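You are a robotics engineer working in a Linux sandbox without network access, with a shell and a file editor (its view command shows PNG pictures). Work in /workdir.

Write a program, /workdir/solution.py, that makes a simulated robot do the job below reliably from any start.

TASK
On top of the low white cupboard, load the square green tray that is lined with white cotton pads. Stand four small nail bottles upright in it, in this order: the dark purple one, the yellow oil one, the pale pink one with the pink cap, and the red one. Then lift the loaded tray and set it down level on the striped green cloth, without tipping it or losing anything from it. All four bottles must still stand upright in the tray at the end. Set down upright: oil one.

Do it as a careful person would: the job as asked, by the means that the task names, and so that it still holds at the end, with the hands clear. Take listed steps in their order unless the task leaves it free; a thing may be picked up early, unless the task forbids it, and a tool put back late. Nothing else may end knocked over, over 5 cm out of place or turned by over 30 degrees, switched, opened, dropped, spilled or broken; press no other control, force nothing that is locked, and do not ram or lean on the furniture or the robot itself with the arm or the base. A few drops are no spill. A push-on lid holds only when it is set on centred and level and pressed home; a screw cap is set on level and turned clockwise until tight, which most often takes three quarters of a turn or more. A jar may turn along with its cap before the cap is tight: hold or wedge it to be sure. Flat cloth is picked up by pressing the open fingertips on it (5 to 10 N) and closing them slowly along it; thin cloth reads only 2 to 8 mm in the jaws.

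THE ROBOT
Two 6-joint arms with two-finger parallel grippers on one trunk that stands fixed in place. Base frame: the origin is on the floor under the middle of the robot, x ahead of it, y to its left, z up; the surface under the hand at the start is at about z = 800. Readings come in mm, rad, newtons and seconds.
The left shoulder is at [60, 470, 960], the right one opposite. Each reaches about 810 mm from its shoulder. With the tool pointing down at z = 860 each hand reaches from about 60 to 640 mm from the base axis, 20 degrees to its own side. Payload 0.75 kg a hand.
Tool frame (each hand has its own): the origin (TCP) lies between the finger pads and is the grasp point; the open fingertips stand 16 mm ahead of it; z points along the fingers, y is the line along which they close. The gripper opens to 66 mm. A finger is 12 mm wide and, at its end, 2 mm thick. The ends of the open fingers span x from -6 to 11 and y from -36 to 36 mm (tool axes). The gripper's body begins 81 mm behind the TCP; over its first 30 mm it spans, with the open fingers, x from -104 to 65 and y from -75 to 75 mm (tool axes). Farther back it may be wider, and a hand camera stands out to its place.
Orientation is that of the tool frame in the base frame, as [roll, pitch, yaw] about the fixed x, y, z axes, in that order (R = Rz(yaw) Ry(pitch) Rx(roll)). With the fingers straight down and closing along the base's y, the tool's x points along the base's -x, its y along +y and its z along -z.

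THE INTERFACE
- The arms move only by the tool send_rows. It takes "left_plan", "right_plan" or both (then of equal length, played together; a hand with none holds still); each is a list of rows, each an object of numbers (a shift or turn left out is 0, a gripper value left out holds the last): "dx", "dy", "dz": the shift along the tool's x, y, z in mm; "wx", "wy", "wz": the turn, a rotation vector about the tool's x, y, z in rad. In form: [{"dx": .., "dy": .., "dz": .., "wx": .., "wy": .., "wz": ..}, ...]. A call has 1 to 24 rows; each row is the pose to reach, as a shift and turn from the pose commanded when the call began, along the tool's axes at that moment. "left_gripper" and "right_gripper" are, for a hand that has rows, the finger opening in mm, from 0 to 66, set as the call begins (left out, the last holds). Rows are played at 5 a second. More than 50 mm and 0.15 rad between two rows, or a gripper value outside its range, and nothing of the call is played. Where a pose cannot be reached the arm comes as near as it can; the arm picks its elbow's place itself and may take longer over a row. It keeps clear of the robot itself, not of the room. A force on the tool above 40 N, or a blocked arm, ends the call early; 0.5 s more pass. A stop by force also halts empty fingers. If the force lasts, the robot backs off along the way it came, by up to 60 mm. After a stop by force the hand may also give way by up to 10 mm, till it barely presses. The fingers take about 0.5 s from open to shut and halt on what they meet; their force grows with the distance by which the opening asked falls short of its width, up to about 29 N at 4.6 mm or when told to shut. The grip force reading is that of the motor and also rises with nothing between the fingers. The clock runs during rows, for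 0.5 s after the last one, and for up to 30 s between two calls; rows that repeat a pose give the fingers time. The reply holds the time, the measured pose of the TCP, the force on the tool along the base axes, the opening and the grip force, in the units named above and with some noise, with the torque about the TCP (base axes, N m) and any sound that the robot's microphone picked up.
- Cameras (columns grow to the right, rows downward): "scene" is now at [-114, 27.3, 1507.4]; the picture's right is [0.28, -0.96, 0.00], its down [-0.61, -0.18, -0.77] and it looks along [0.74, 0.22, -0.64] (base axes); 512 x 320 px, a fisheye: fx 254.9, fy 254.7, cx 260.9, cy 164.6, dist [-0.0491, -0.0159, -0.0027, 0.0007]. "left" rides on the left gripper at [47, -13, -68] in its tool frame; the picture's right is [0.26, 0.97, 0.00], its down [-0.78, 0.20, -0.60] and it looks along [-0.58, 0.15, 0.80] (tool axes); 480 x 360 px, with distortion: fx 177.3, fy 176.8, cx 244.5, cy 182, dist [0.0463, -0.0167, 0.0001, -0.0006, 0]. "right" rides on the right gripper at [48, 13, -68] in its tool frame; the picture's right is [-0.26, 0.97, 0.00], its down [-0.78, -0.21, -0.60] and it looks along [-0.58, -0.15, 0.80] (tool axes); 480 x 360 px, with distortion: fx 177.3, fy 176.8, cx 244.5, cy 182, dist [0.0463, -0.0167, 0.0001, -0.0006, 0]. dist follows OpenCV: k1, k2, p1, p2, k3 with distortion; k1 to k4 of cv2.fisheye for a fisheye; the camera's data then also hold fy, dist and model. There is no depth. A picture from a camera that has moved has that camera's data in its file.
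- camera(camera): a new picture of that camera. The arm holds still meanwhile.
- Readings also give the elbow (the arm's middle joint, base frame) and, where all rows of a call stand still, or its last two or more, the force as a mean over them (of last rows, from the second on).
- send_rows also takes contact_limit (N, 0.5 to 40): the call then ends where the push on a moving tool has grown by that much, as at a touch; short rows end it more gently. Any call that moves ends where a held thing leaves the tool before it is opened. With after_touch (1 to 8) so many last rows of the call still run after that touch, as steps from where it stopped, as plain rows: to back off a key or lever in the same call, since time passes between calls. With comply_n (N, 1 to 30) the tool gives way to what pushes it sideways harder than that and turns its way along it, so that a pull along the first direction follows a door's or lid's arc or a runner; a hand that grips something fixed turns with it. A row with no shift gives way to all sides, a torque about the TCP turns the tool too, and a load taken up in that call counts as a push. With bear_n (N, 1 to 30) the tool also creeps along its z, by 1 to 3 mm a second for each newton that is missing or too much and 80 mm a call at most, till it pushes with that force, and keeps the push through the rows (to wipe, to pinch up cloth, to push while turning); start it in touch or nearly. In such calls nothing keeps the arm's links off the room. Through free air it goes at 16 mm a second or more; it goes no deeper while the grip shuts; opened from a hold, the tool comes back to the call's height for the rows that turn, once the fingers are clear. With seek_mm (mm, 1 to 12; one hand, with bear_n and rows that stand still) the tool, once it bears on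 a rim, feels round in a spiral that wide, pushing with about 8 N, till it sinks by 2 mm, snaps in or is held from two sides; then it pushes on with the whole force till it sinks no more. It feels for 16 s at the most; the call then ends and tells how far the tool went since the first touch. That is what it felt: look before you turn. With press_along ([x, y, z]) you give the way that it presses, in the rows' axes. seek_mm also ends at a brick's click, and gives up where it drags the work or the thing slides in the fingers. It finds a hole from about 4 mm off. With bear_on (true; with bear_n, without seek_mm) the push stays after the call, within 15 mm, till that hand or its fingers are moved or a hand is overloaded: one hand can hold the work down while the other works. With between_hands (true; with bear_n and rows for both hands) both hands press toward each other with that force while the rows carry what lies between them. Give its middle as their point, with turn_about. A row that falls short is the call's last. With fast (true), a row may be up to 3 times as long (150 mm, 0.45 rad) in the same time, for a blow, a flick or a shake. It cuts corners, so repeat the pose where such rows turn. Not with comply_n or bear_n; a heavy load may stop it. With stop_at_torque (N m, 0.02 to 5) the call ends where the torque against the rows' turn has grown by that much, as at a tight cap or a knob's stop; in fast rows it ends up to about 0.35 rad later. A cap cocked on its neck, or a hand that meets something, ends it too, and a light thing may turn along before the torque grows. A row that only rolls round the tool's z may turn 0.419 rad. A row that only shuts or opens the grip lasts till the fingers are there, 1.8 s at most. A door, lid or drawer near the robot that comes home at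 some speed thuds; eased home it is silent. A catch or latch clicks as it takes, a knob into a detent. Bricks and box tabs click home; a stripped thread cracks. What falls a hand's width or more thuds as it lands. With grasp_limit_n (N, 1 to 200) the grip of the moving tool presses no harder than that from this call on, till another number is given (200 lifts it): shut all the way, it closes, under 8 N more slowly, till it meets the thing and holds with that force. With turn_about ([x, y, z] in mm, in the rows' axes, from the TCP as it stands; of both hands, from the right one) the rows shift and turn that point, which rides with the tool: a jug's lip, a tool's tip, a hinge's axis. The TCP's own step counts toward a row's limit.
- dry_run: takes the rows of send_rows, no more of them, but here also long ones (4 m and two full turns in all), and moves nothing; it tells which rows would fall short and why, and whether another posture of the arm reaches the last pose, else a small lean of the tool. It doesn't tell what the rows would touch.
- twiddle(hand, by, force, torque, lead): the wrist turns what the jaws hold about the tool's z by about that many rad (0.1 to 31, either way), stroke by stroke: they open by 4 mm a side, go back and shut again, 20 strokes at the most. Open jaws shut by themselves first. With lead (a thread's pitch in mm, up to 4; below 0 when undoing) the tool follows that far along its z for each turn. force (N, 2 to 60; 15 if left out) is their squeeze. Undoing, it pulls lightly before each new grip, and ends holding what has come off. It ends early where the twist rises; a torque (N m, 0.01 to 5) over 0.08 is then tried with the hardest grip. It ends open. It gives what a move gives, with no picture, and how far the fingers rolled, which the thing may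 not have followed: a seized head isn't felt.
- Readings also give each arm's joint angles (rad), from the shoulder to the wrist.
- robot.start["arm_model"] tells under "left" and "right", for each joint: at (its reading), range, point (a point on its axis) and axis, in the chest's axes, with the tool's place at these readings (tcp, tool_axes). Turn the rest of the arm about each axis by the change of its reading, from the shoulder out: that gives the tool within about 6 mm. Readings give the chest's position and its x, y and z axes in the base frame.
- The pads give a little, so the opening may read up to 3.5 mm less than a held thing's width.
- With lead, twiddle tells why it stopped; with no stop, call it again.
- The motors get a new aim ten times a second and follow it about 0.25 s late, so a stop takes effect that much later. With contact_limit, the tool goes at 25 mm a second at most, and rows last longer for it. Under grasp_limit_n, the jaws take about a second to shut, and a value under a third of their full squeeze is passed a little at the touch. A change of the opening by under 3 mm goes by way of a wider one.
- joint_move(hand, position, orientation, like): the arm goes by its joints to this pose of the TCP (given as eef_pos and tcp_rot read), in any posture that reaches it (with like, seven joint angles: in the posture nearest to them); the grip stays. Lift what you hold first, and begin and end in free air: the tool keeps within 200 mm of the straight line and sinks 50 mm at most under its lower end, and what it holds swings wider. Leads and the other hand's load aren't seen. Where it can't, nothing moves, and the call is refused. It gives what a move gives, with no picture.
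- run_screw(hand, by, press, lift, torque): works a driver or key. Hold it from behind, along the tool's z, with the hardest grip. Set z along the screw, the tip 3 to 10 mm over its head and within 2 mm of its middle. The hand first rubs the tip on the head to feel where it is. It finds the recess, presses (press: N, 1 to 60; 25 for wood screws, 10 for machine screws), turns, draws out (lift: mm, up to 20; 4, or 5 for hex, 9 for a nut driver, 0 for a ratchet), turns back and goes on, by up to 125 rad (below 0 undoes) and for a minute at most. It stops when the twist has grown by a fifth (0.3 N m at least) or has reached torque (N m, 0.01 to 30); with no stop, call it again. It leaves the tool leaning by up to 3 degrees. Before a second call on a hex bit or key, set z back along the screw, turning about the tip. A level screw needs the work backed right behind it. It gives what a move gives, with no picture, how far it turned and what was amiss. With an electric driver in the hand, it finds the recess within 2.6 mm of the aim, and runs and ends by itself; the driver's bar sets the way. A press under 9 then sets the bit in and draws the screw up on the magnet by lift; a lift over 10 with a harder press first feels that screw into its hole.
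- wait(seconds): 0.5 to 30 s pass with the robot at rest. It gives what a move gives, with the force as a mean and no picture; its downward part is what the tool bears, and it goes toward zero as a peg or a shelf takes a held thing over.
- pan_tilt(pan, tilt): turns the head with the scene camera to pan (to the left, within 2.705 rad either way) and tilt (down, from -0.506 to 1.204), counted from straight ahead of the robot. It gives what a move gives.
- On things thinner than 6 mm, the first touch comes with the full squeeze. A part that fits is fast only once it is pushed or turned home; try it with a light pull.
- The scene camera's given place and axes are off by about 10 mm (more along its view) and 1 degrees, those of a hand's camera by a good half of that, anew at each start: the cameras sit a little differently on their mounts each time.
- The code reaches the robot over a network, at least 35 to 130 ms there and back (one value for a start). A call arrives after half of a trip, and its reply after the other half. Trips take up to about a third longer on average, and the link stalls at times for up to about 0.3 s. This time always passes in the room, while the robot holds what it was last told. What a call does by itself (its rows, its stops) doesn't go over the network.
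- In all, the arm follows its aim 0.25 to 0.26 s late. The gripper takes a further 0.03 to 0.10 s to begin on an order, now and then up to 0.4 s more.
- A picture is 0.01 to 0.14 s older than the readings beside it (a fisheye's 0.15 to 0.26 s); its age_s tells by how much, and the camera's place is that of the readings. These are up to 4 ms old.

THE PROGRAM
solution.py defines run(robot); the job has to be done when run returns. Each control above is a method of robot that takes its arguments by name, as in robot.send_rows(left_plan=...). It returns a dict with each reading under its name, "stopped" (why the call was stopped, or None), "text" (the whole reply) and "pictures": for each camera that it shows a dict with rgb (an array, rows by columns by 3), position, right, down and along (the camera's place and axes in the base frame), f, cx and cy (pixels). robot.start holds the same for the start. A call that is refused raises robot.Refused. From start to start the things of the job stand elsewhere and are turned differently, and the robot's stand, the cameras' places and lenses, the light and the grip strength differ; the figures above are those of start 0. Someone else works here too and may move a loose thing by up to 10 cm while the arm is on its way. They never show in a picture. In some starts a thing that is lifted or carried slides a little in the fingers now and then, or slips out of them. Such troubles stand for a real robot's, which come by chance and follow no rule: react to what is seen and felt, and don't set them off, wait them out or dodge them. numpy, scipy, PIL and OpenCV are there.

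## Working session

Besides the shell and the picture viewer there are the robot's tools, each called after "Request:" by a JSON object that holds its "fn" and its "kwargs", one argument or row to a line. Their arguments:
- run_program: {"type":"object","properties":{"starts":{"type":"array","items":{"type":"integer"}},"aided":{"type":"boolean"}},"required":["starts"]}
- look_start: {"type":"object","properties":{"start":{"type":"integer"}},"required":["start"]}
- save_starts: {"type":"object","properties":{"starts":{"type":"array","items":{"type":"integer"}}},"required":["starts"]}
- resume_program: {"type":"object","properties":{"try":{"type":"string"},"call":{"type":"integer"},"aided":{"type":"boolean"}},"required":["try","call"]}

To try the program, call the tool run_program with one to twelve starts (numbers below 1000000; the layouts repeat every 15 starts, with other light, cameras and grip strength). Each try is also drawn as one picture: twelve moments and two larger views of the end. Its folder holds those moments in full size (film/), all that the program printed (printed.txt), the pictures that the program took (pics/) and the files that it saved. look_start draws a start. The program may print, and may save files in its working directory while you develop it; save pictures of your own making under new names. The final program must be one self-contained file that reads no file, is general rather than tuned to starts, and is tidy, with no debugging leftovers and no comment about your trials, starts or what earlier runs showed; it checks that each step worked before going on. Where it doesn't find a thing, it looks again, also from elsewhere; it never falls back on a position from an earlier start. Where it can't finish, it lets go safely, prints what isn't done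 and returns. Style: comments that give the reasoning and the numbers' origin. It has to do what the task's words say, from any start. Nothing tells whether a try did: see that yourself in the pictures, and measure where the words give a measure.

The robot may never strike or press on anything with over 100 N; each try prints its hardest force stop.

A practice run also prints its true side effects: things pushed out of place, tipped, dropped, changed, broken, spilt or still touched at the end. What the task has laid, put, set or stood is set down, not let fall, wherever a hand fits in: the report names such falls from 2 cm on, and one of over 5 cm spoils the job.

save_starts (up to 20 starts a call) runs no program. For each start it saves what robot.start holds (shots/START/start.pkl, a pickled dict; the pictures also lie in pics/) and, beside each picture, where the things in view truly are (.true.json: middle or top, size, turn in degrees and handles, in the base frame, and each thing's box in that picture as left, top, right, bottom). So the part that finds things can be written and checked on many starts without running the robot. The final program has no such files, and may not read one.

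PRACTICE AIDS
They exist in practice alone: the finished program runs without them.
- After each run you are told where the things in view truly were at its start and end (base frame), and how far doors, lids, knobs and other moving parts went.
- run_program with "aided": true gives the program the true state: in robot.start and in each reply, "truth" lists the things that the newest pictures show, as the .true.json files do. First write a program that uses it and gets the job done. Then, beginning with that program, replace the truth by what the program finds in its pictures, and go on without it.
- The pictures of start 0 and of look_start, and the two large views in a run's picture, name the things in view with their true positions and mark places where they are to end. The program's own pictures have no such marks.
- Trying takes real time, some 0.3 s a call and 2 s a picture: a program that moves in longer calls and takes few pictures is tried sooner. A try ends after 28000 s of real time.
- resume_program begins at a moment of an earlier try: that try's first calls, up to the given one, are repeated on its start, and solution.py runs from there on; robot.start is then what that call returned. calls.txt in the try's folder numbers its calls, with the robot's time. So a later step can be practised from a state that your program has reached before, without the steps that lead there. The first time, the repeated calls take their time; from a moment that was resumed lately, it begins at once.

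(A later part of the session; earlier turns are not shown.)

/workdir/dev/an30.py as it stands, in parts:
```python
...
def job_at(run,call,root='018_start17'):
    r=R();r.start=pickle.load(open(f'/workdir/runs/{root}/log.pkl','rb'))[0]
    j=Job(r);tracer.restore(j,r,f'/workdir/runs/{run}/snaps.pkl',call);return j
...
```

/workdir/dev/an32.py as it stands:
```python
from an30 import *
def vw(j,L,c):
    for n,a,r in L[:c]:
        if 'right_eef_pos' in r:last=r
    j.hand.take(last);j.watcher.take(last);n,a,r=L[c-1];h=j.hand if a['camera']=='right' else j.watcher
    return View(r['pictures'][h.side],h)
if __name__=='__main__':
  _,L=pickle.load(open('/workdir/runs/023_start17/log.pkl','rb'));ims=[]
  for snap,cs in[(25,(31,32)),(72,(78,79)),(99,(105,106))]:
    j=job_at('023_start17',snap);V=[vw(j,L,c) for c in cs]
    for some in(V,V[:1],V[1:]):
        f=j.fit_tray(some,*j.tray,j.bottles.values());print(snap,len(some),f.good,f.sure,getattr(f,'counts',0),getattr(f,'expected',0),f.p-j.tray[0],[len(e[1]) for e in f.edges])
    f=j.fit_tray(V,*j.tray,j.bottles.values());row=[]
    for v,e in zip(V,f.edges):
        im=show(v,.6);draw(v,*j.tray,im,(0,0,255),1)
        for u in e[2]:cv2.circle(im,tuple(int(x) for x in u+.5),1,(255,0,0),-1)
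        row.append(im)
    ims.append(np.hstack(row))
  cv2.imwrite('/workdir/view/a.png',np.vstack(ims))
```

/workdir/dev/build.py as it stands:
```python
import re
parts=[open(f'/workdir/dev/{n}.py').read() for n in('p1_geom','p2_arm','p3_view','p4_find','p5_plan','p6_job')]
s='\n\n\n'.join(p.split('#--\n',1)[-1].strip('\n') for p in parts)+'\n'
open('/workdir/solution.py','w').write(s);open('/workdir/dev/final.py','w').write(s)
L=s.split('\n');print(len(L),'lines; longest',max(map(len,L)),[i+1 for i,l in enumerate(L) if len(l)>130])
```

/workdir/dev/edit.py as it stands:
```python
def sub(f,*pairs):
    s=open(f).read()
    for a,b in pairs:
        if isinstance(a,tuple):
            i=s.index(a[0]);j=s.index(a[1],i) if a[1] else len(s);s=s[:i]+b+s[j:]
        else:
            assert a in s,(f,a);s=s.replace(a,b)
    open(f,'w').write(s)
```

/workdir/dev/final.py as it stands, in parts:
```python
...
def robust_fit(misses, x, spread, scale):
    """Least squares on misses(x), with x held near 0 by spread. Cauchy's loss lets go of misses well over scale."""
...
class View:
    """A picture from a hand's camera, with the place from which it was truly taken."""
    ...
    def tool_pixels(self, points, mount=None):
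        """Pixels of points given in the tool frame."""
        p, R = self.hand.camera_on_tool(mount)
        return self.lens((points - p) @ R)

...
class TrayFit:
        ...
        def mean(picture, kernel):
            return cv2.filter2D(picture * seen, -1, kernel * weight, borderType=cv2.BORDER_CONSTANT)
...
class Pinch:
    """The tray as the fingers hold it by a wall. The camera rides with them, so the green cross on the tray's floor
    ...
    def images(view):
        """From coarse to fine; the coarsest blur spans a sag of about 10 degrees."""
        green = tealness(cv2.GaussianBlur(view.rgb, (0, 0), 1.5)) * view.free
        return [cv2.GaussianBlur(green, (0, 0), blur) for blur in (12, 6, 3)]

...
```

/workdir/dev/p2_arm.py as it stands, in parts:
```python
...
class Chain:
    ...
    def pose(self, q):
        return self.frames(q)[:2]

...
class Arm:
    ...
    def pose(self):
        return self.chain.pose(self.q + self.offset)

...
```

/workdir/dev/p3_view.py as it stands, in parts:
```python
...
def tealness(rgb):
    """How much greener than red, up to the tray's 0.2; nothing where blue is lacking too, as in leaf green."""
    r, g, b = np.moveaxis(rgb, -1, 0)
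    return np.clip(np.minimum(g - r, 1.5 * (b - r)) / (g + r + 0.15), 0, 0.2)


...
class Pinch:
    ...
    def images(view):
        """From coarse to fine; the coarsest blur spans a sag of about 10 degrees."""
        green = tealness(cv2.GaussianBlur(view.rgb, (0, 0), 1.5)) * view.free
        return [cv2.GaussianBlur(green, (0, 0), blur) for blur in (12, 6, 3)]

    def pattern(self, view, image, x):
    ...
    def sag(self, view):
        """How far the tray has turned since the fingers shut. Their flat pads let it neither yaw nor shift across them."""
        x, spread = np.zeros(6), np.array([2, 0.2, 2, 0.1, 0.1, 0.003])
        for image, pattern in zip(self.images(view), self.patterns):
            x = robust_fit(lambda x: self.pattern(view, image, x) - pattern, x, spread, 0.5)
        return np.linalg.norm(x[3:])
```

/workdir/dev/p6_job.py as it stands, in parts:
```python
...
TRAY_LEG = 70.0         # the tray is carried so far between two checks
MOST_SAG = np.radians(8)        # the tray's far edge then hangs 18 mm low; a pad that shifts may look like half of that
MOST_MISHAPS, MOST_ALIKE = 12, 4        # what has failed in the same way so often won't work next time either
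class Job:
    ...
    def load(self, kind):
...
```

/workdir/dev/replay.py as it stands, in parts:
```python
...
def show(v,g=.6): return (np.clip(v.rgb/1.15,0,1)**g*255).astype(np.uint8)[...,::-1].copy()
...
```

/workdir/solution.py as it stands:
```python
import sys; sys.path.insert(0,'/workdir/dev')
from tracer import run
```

```bash
cd /workdir/dev; for s in 22 23; do grep -v "in_hand\| pick " ../runs/028_start$s/trace.txt | cut -c1-230; done; python3 build.py
```

```text
43 81s get_ready z 807.3 tray (4.4,2.0,0.0) cloth (6.0,2.0,0.0) (5.5,2.5,0.3) (6.8,3.4,0.6) (4.2,2.8,-0.0) (4.6,2.6,-0.9) (-0.2,-1.0,-0.1,1.2,-1.1,-1.5)
63 129s load purple in tray (-13.5,-38.8,1.4) err (4.2,1.2,-0.6) true (491.0,-108.0,802.0) tilt 0 yaw -82.0 tray (4.4,1.9,0.0) true (477.0,-70.0,800.0) tilt 0 yaw 128.0
80 156s load oil in tray (36.3,-32.6,2.1) err (3.2,1.0,0.1) true (527.0,-72.0,802.0) tilt 0 yaw -88.0 tray (4.5,1.3,0.0) true (477.0,-70.0,800.0) tilt 0 yaw 128.0
102 191s load pink in tray (-14.2,39.5,1.6) err (3.0,-0.9,-0.4) true (443.0,-46.0,802.0) tilt 0 yaw -89.0 tray (4.8,1.2,0.0) true (477.0,-70.0,800.0) tilt 0 yaw 128.0
121 220s load red in tray (37.9,30.6,1.4) err (3.7,1.3,-0.6) true (488.0,-22.0,802.0) tilt 0 yaw -98.0 tray (4.4,1.7,0.0) true (477.0,-70.0,800.0) tilt 0 yaw 128.0
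128 232s survey tray (4.7,2.4,0.0) cloth (6.0,5.0,0.0) (4.5,1.3,0.1) (5.3,2.7,-0.3) (4.2,1.1,-0.6) (4.3,2.6,-0.1) 4 ['the loaded tray is not set down on the cloth'] true (477.0,-70.0,800.0) tilt 0 yaw 128.0
143 262s take_wall tip (435.2,-107.8,3.4) 0.4 22.7 true (479.0,-69.0,800.0) tilt 0 yaw 128.0
146 268s check_pinch tip (435.3,-107.8,37.0) 0.8 22.7 true (479.0,-68.0,832.0) tilt 1 yaw 128.0 [2, 1, 2, 1] sag 1.7
148 271s check_pinch tip (430.0,-158.9,32.9) 0.8 22.3 true (478.0,-125.0,829.0) tilt 1 yaw 122.0 [1, 1, 1, 1] sag 2.1
150 275s check_pinch tip (425.3,-210.7,32.2) 0.8 22.7 true (476.0,-182.0,828.0) tilt 1 yaw 116.0 [2, 1, 1, 1] sag 2.4
152 278s check_pinch tip (422.0,-261.3,30.8) 0.8 22.9 true (476.0,-239.0,827.0) tilt 1 yaw 110.0 [2, 1, 2, 1] sag 2.1
154 282s check_pinch tip (419.1,-312.8,31.3) 0.8 23.1 true (475.0,-298.0,828.0) tilt 1 yaw 103.0 [2, 1, 2, 1] sag 4.8
170 317s survey tray (5.4,1.7,0.0) cloth (6.0,5.0,0.0) (5.8,1.4,-1.4) (5.5,2.1,-0.7) (4.0,0.5,-1.3) (6.7,2.3,-0.7) 4 [] true (473.0,-297.0,805.0) tilt 0 yaw 103.0
RESULT [] False
43 80s get_ready z 810.8 tray (5.8,-0.9,0.0) cloth (5.0,0.0,0.0) (9.6,-1.0,-1.0) (10.5,0.2,-0.7) (5.4,0.9,3.8) (8.9,3.0,0.5) (-0.0,-1.4,0.3,-0.9,-0.6,0.8)
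71 137s load purple in tray (-13.9,37.4,1.3) err (5.3,-2.2,-0.7) true (368.0,-24.0,802.0) tilt 0 yaw -73.0 tray (5.2,-2.4,0.0) true (408.0,-24.0,800.0) tilt 0 yaw -110.0
90 169s load oil in tray (36.1,30.7,0.7) err (6.5,-1.6,-1.3) true (391.0,20.0,802.0) tilt 0 yaw -79.0 tray (5.6,-2.1,0.0) true (408.0,-24.0,800.0) tilt 0 yaw -110.0
116 209s load pink in tray (-14.3,-38.8,1.0) err (5.0,-2.6,-1.0) true (440.0,-50.0,802.0) tilt 1 yaw -94.0 tray (5.6,-1.7,0.0) true (408.0,-24.0,800.0) tilt 0 yaw -110.0
140 245s load red in tray (36.6,-32.3,0.8) err (6.1,-1.3,-1.2) true (451.0,-1.0,802.0) tilt 0 yaw -100.0 tray (6.3,-1.7,0.0) true (408.0,-24.0,800.0) tilt 0 yaw -110.0
147 256s survey tray (6.2,-0.8,0.0) cloth (8.0,0.0,0.0) (5.8,-0.4,-1.5) (7.2,0.7,-1.6) (7.2,-1.5,-0.8) (8.1,-0.2,-1.4) 4 ['the loaded tray is not set down on the cloth'] true (408.0,-24.0,800.0) tilt 0 yaw -110.0
160 280s take_wall tip (391.2,-82.1,3.0) 0.3 32.7 true (409.0,-21.0,800.0) tilt 0 yaw -110.0
163 286s check_pinch tip (392.2,-82.0,35.8) 0.4 32.6 true (411.0,-20.0,831.0) tilt 1 yaw -110.0 [2, 1, 2, 1] sag 2.0
165 289s check_pinch tip (403.0,-140.2,32.2) 0.4 32.7 true (416.0,-77.0,830.0) tilt 0 yaw -105.0 [1, 0, 1, 0] sag 2.1
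167 292s check_pinch tip (413.4,-200.1,32.9) 0.4 33.7 true (421.0,-135.0,831.0) tilt 1 yaw -100.0 [1, 1, 1, 1] sag 6.7
169 296s check_pinch tip (423.0,-257.3,31.8) 0.4 33.5 true (426.0,-191.0,831.0) tilt 1 yaw -95.0 [1, 1, 1, 1] sag 1.9
171 299s check_pinch tip (433.5,-313.9,32.4) 0.4 33.4 true (431.0,-248.0,833.0) tilt 1 yaw -90.0 [1, 1, 1, 1] sag 0.5
186 330s survey tray (5.1,-2.1,0.0) cloth (4.0,0.0,0.0) (4.3,-1.3,-4.8) (5.8,-1.1,-3.8) (6.4,-2.3,-2.6) (6.9,-0.8,-3.2) 4 [] true (429.0,-246.0,805.0) tilt 0 yaw -90.0
RESULT [] False
1779 lines; longest 130 []
```

```bash
cd /workdir/dev; cat > an33.py <<'E'
from an32 import *
ims=[]
for run,c0,cs in[('028_start22',143,(146,152,154)),('028_start23',160,(163,167,171))]:
    j=job_at(run,c0,run);_,L=pickle.load(open(f'/workdir/runs/{run}/log.pkl','rb'));P=j.pinch
    V=[vw(j,L,c) for c in(c0,)+cs]
    for v in V:
        x, spread = np.zeros(6), np.array([2, 0.2, 2, 0.1, 0.1, 0.003])
        for image, pattern in zip(P.images(v), P.patterns):
            x = robust_fit(lambda x: P.pattern(v, image, x) - pattern, x, spread, 0.5)
        print(len(P.floor),x[:3],np.degrees(x[3:]),np.mean(P.pattern(v,image,x)*pattern),np.mean(P.pattern(v,image,0*x)*pattern),(v.picture['rgb'].reshape(-1,3).mean(0)/v.rgb.reshape(-1,3).mean(0)))
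    ims.append(np.hstack([cv2.resize(show(v,.6),(320,240)) for v in V]))
    row=[]
    for v in V:
        g=cv2.cvtColor((P.images(v)[2]*1200).astype(np.uint8),cv2.COLOR_GRAY2BGR)
        for u in v.tool_pixels(P.floor)[::3]:cv2.circle(g,tuple(int(t) for t in u),0,(0,0,255))
        row.append(cv2.resize(g,(320,240),interpolation=cv2.INTER_AREA))
    ims.append(np.hstack(row))
cv2.imwrite('/workdir/view/a.png',np.vstack(ims))
E
python3 an33.py
```

```text
996 [0. 0. 0.] [0. 0. 0.] 0.99995446 0.99995446 [130.69 134.33 127.4 ]
996 [-0.12 -0.03 -0.25] [-1.45  0.81  0.03] 0.9750935 0.9090469 [128.   131.79 124.86]
996 [ 0.22 -0.01 -1.16] [-1.8  -1.05  0.01] 0.8475001 0.817027 [ 98.66 101.26  95.24]
996 [ 0.05 -0.05 -1.38] [-1.19  4.66  0.  ] 0.8135804 0.7808618 [92.8  94.44 87.46]
1153 [0. 0. 0.] [0. 0. 0.] 0.9999663 0.9999663 [116.63 116.28 107.39]
1153 [ 0.43 -0.08  1.27] [0.11 2.04 0.02] 0.99376035 0.9375198 [115.66 115.37 106.45]
1153 [ 0.22 -0.03  2.28] [-0.6   6.64  0.13] 0.8897739 0.8069098 [87.49 96.59 89.27]
1153 [ 0.45 -0.06  0.76] [ 0.46 -0.12 -0.01] 0.9454944 0.909582 [88.37 87.67 79.99]
```

View /workdir/view/a.png

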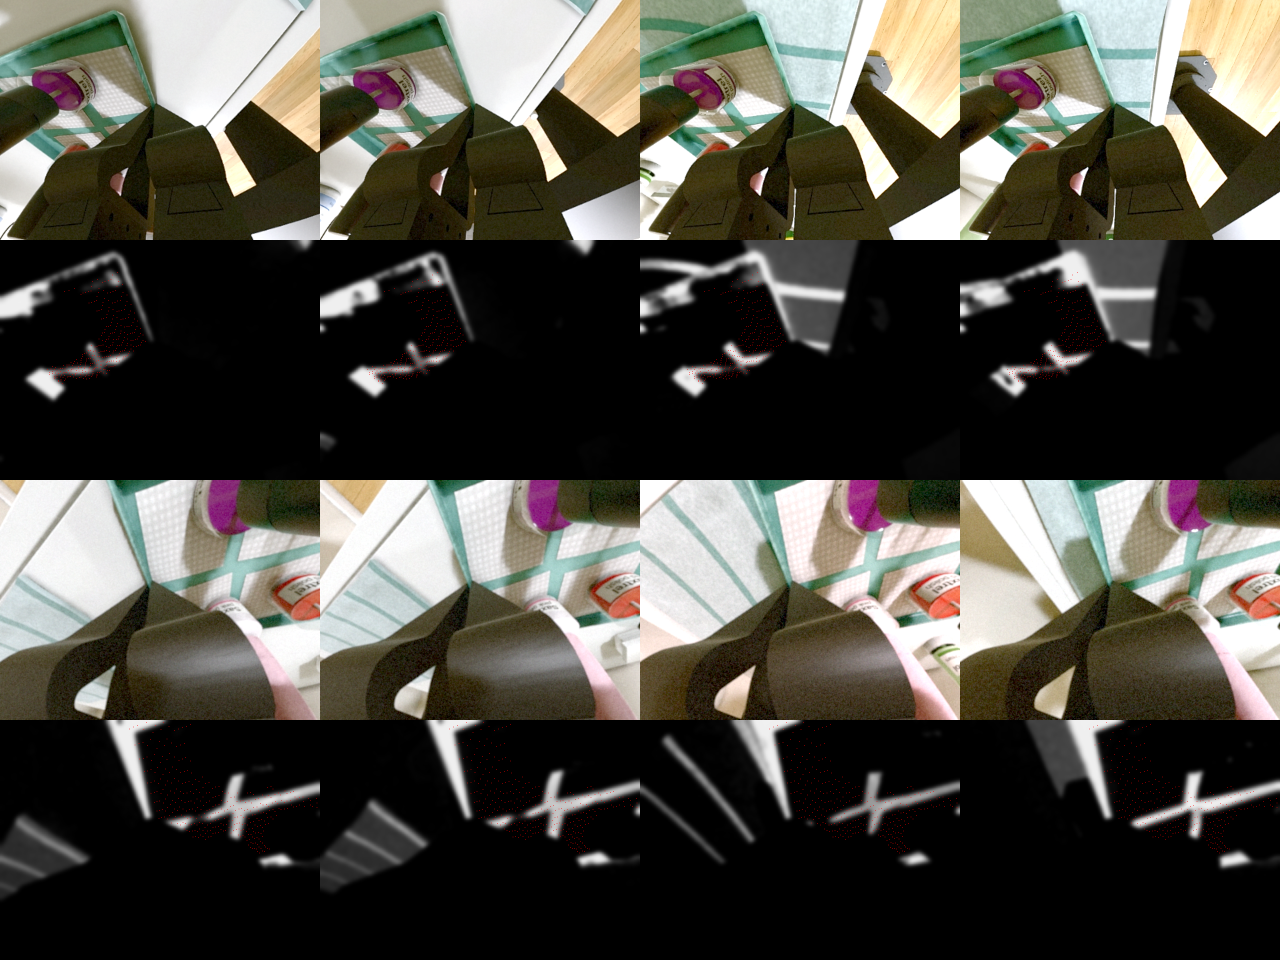

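```bash
cd /workdir/dev; cat > an34.py <<'E'
from an32 import *
def images(view):
    r,g,b=np.moveaxis(cv2.GaussianBlur(view.picture['rgb'].astype(np.float32),(0,0),1.5),-1,0)
    green=np.clip((g-r)/(g+r+10),-.08,.2);free=view.free.astype(np.float32)
    return [cv2.GaussianBlur(green*free,(0,0),k)/(cv2.GaussianBlur(free,(0,0),k)+1e-3) for k in(12,6,3)]
def test(P,V,tag):
    P.patterns=[P.pattern(V[0],im,np.zeros(6)) for im in images(V[0])]
    for spread in([2, 0.2, 2, 0.1, 0.1, 0.003],[1, 0.2, 1, 0.1, 0.003, 0.003]):
      out=[]
      for v in V[1:]:
        x=np.zeros(6)
        for image, pattern in zip(images(v), P.patterns):
            x = robust_fit(lambda x: P.pattern(v, image, x) - pattern, x, np.array(spread), 0.5)
        out.append('z%.1f r%.1f,%.1f (%.2f)'%(x[2],*np.degrees(x[3:5]),np.mean(P.pattern(v,image,x)*pattern)))
      print(tag,' | '.join(out))
for run,c0,cs in[('028_start22',143,(146,148,150,152,154)),('028_start23',160,(163,165,167,169,171))]:
    j=job_at(run,c0,run);_,L=pickle.load(open(f'/workdir/runs/{run}/log.pkl','rb'))
    test(j.pinch,[vw(j,L,c) for c in(c0,)+cs],run)
for run,root,call in [('026_start17','018_start17',148),('027_start15','018_start15',154)]:
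    j=job_at(root,call,root);S=pickle.load(open(f'/workdir/runs/{run}/series.pkl','rb'));V=[]
    pin=pickle.loads(pickle.load(open(f'/workdir/runs/{root}/snaps.pkl','rb'))[call])[1]['pinched']
    for pic,q,w,sq,T in S[:5]+S[-1:]:
        j.hand.q,j.hand.width=q,w;V.append(View(pic,j.hand))
        if len(V)==1:
            p,Rh=j.hand.pose();P=Pinch(V[0],(p+Rh@pin[0],Rh@pin[1]),j.bottles.values())
    test(P,V,run)
E
python3 an34.py
```

```text
028_start22 z-0.1 r-1.4,0.5 (1.00) | z-0.2 r-1.5,0.4 (1.00) | z-0.1 r-1.6,0.9 (0.99) | z-0.2 r-1.4,1.4 (0.99) | z-0.1 r-1.5,1.9 (0.98)
028_start22 z-0.1 r-1.4,0.0 (1.00) | z-0.2 r-1.5,0.0 (1.00) | z-0.1 r-1.7,0.0 (0.99) | z-0.2 r-1.6,0.0 (0.99) | z-0.2 r-1.7,0.0 (0.98)
028_start23 z1.8 r-0.3,1.7 (0.99) | z1.9 r-0.4,3.0 (0.99) | z1.6 r-0.0,2.3 (0.96) | z1.5 r0.1,0.7 (0.96) | z1.4 r-0.0,0.5 (0.95)
028_start23 z1.1 r0.5,0.0 (0.99) | z1.0 r0.7,0.0 (0.98) | z0.9 r0.8,0.0 (0.96) | z0.9 r0.6,0.0 (0.96) | z0.9 r0.4,0.0 (0.95)
026_start17 z0.3 r3.0,-8.7 (0.89) | z0.2 r3.1,-9.7 (0.91) | z0.2 r3.0,-9.5 (0.92) | z0.2 r2.9,-9.6 (0.92) | z7.4 r12.1,-4.0 (0.92)
026_start17 z-0.1 r1.3,-0.0 (0.87) | z-0.1 r1.4,-0.0 (0.89) | z-0.1 r1.4,-0.0 (0.90) | z-0.1 r1.4,-0.0 (0.90) | z1.8 r15.0,-0.0 (0.88)
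027_start15 z-0.1 r1.5,-0.3 (1.00) | z-0.0 r1.4,0.0 (1.00) | z0.1 r1.2,0.4 (1.00) | z0.1 r1.2,0.5 (1.00) | z7.0 r12.2,-7.7 (0.95)
027_start15 z-0.0 r1.3,-0.0 (1.00) | z-0.1 r1.4,-0.0 (1.00) | z-0.1 r1.4,0.0 (0.99) | z-0.1 r1.4,0.0 (0.99) | z2.5 r12.5,-0.0 (0.90)
```

```bash
cd /workdir/dev; python3 - <<'E'
import edit
edit.sub('p3_view.py',('''        """From coarse to fine; the coarsest blur spans a sag of about 10 degrees."""
        green = tealness(cv2.GaussianBlur(view.rgb, (0, 0), 1.5)) * view.free
        return [cv2.GaussianBlur(green, (0, 0), blur) for blur in (12, 6, 3)]
''','''        """Green against red, as the camera gives them, blurred without the fingers; the coarsest blur spans 10 degrees of sag."""
        r, g, _ = np.moveaxis(cv2.GaussianBlur(view.picture['rgb'].astype(np.float32), (0, 0), 1.5), -1, 0)
        green, free = np.clip((g - r) / (g + r + 10), -0.08, 0.2), view.free.astype(np.float32)
        return [cv2.GaussianBlur(green * free, (0, 0), k) / (cv2.GaussianBlur(free, (0, 0), k) + 1e-3) for k in (12, 6, 3)]
'''),('''        """How far the tray has turned since the fingers shut. Their flat pads let it neither yaw nor shift across them."""
        x, spread = np.zeros(6), np.array([2, 0.2, 2, 0.1, 0.1, 0.003])
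''','''        """How far the tray has turned about its wall since the fingers shut; that is the way its weight pulls."""
        x, spread = np.zeros(6), np.array([1, 0.2, 1, 0.1, 0.003, 0.003])
'''),('        return np.linalg.norm(x[3:])\n','        return abs(x[3])\n'))
edit.sub('p6_job.py',("# the tray's far edge then hangs 18 mm low; a pad that shifts may look like half of that","# the tray's far edge then hangs 18 mm low, and is still clear of the cloth"))
E
python3 build.py; python3 -c "import tracer"
```

```text
1780 lines; longest 130 []
```

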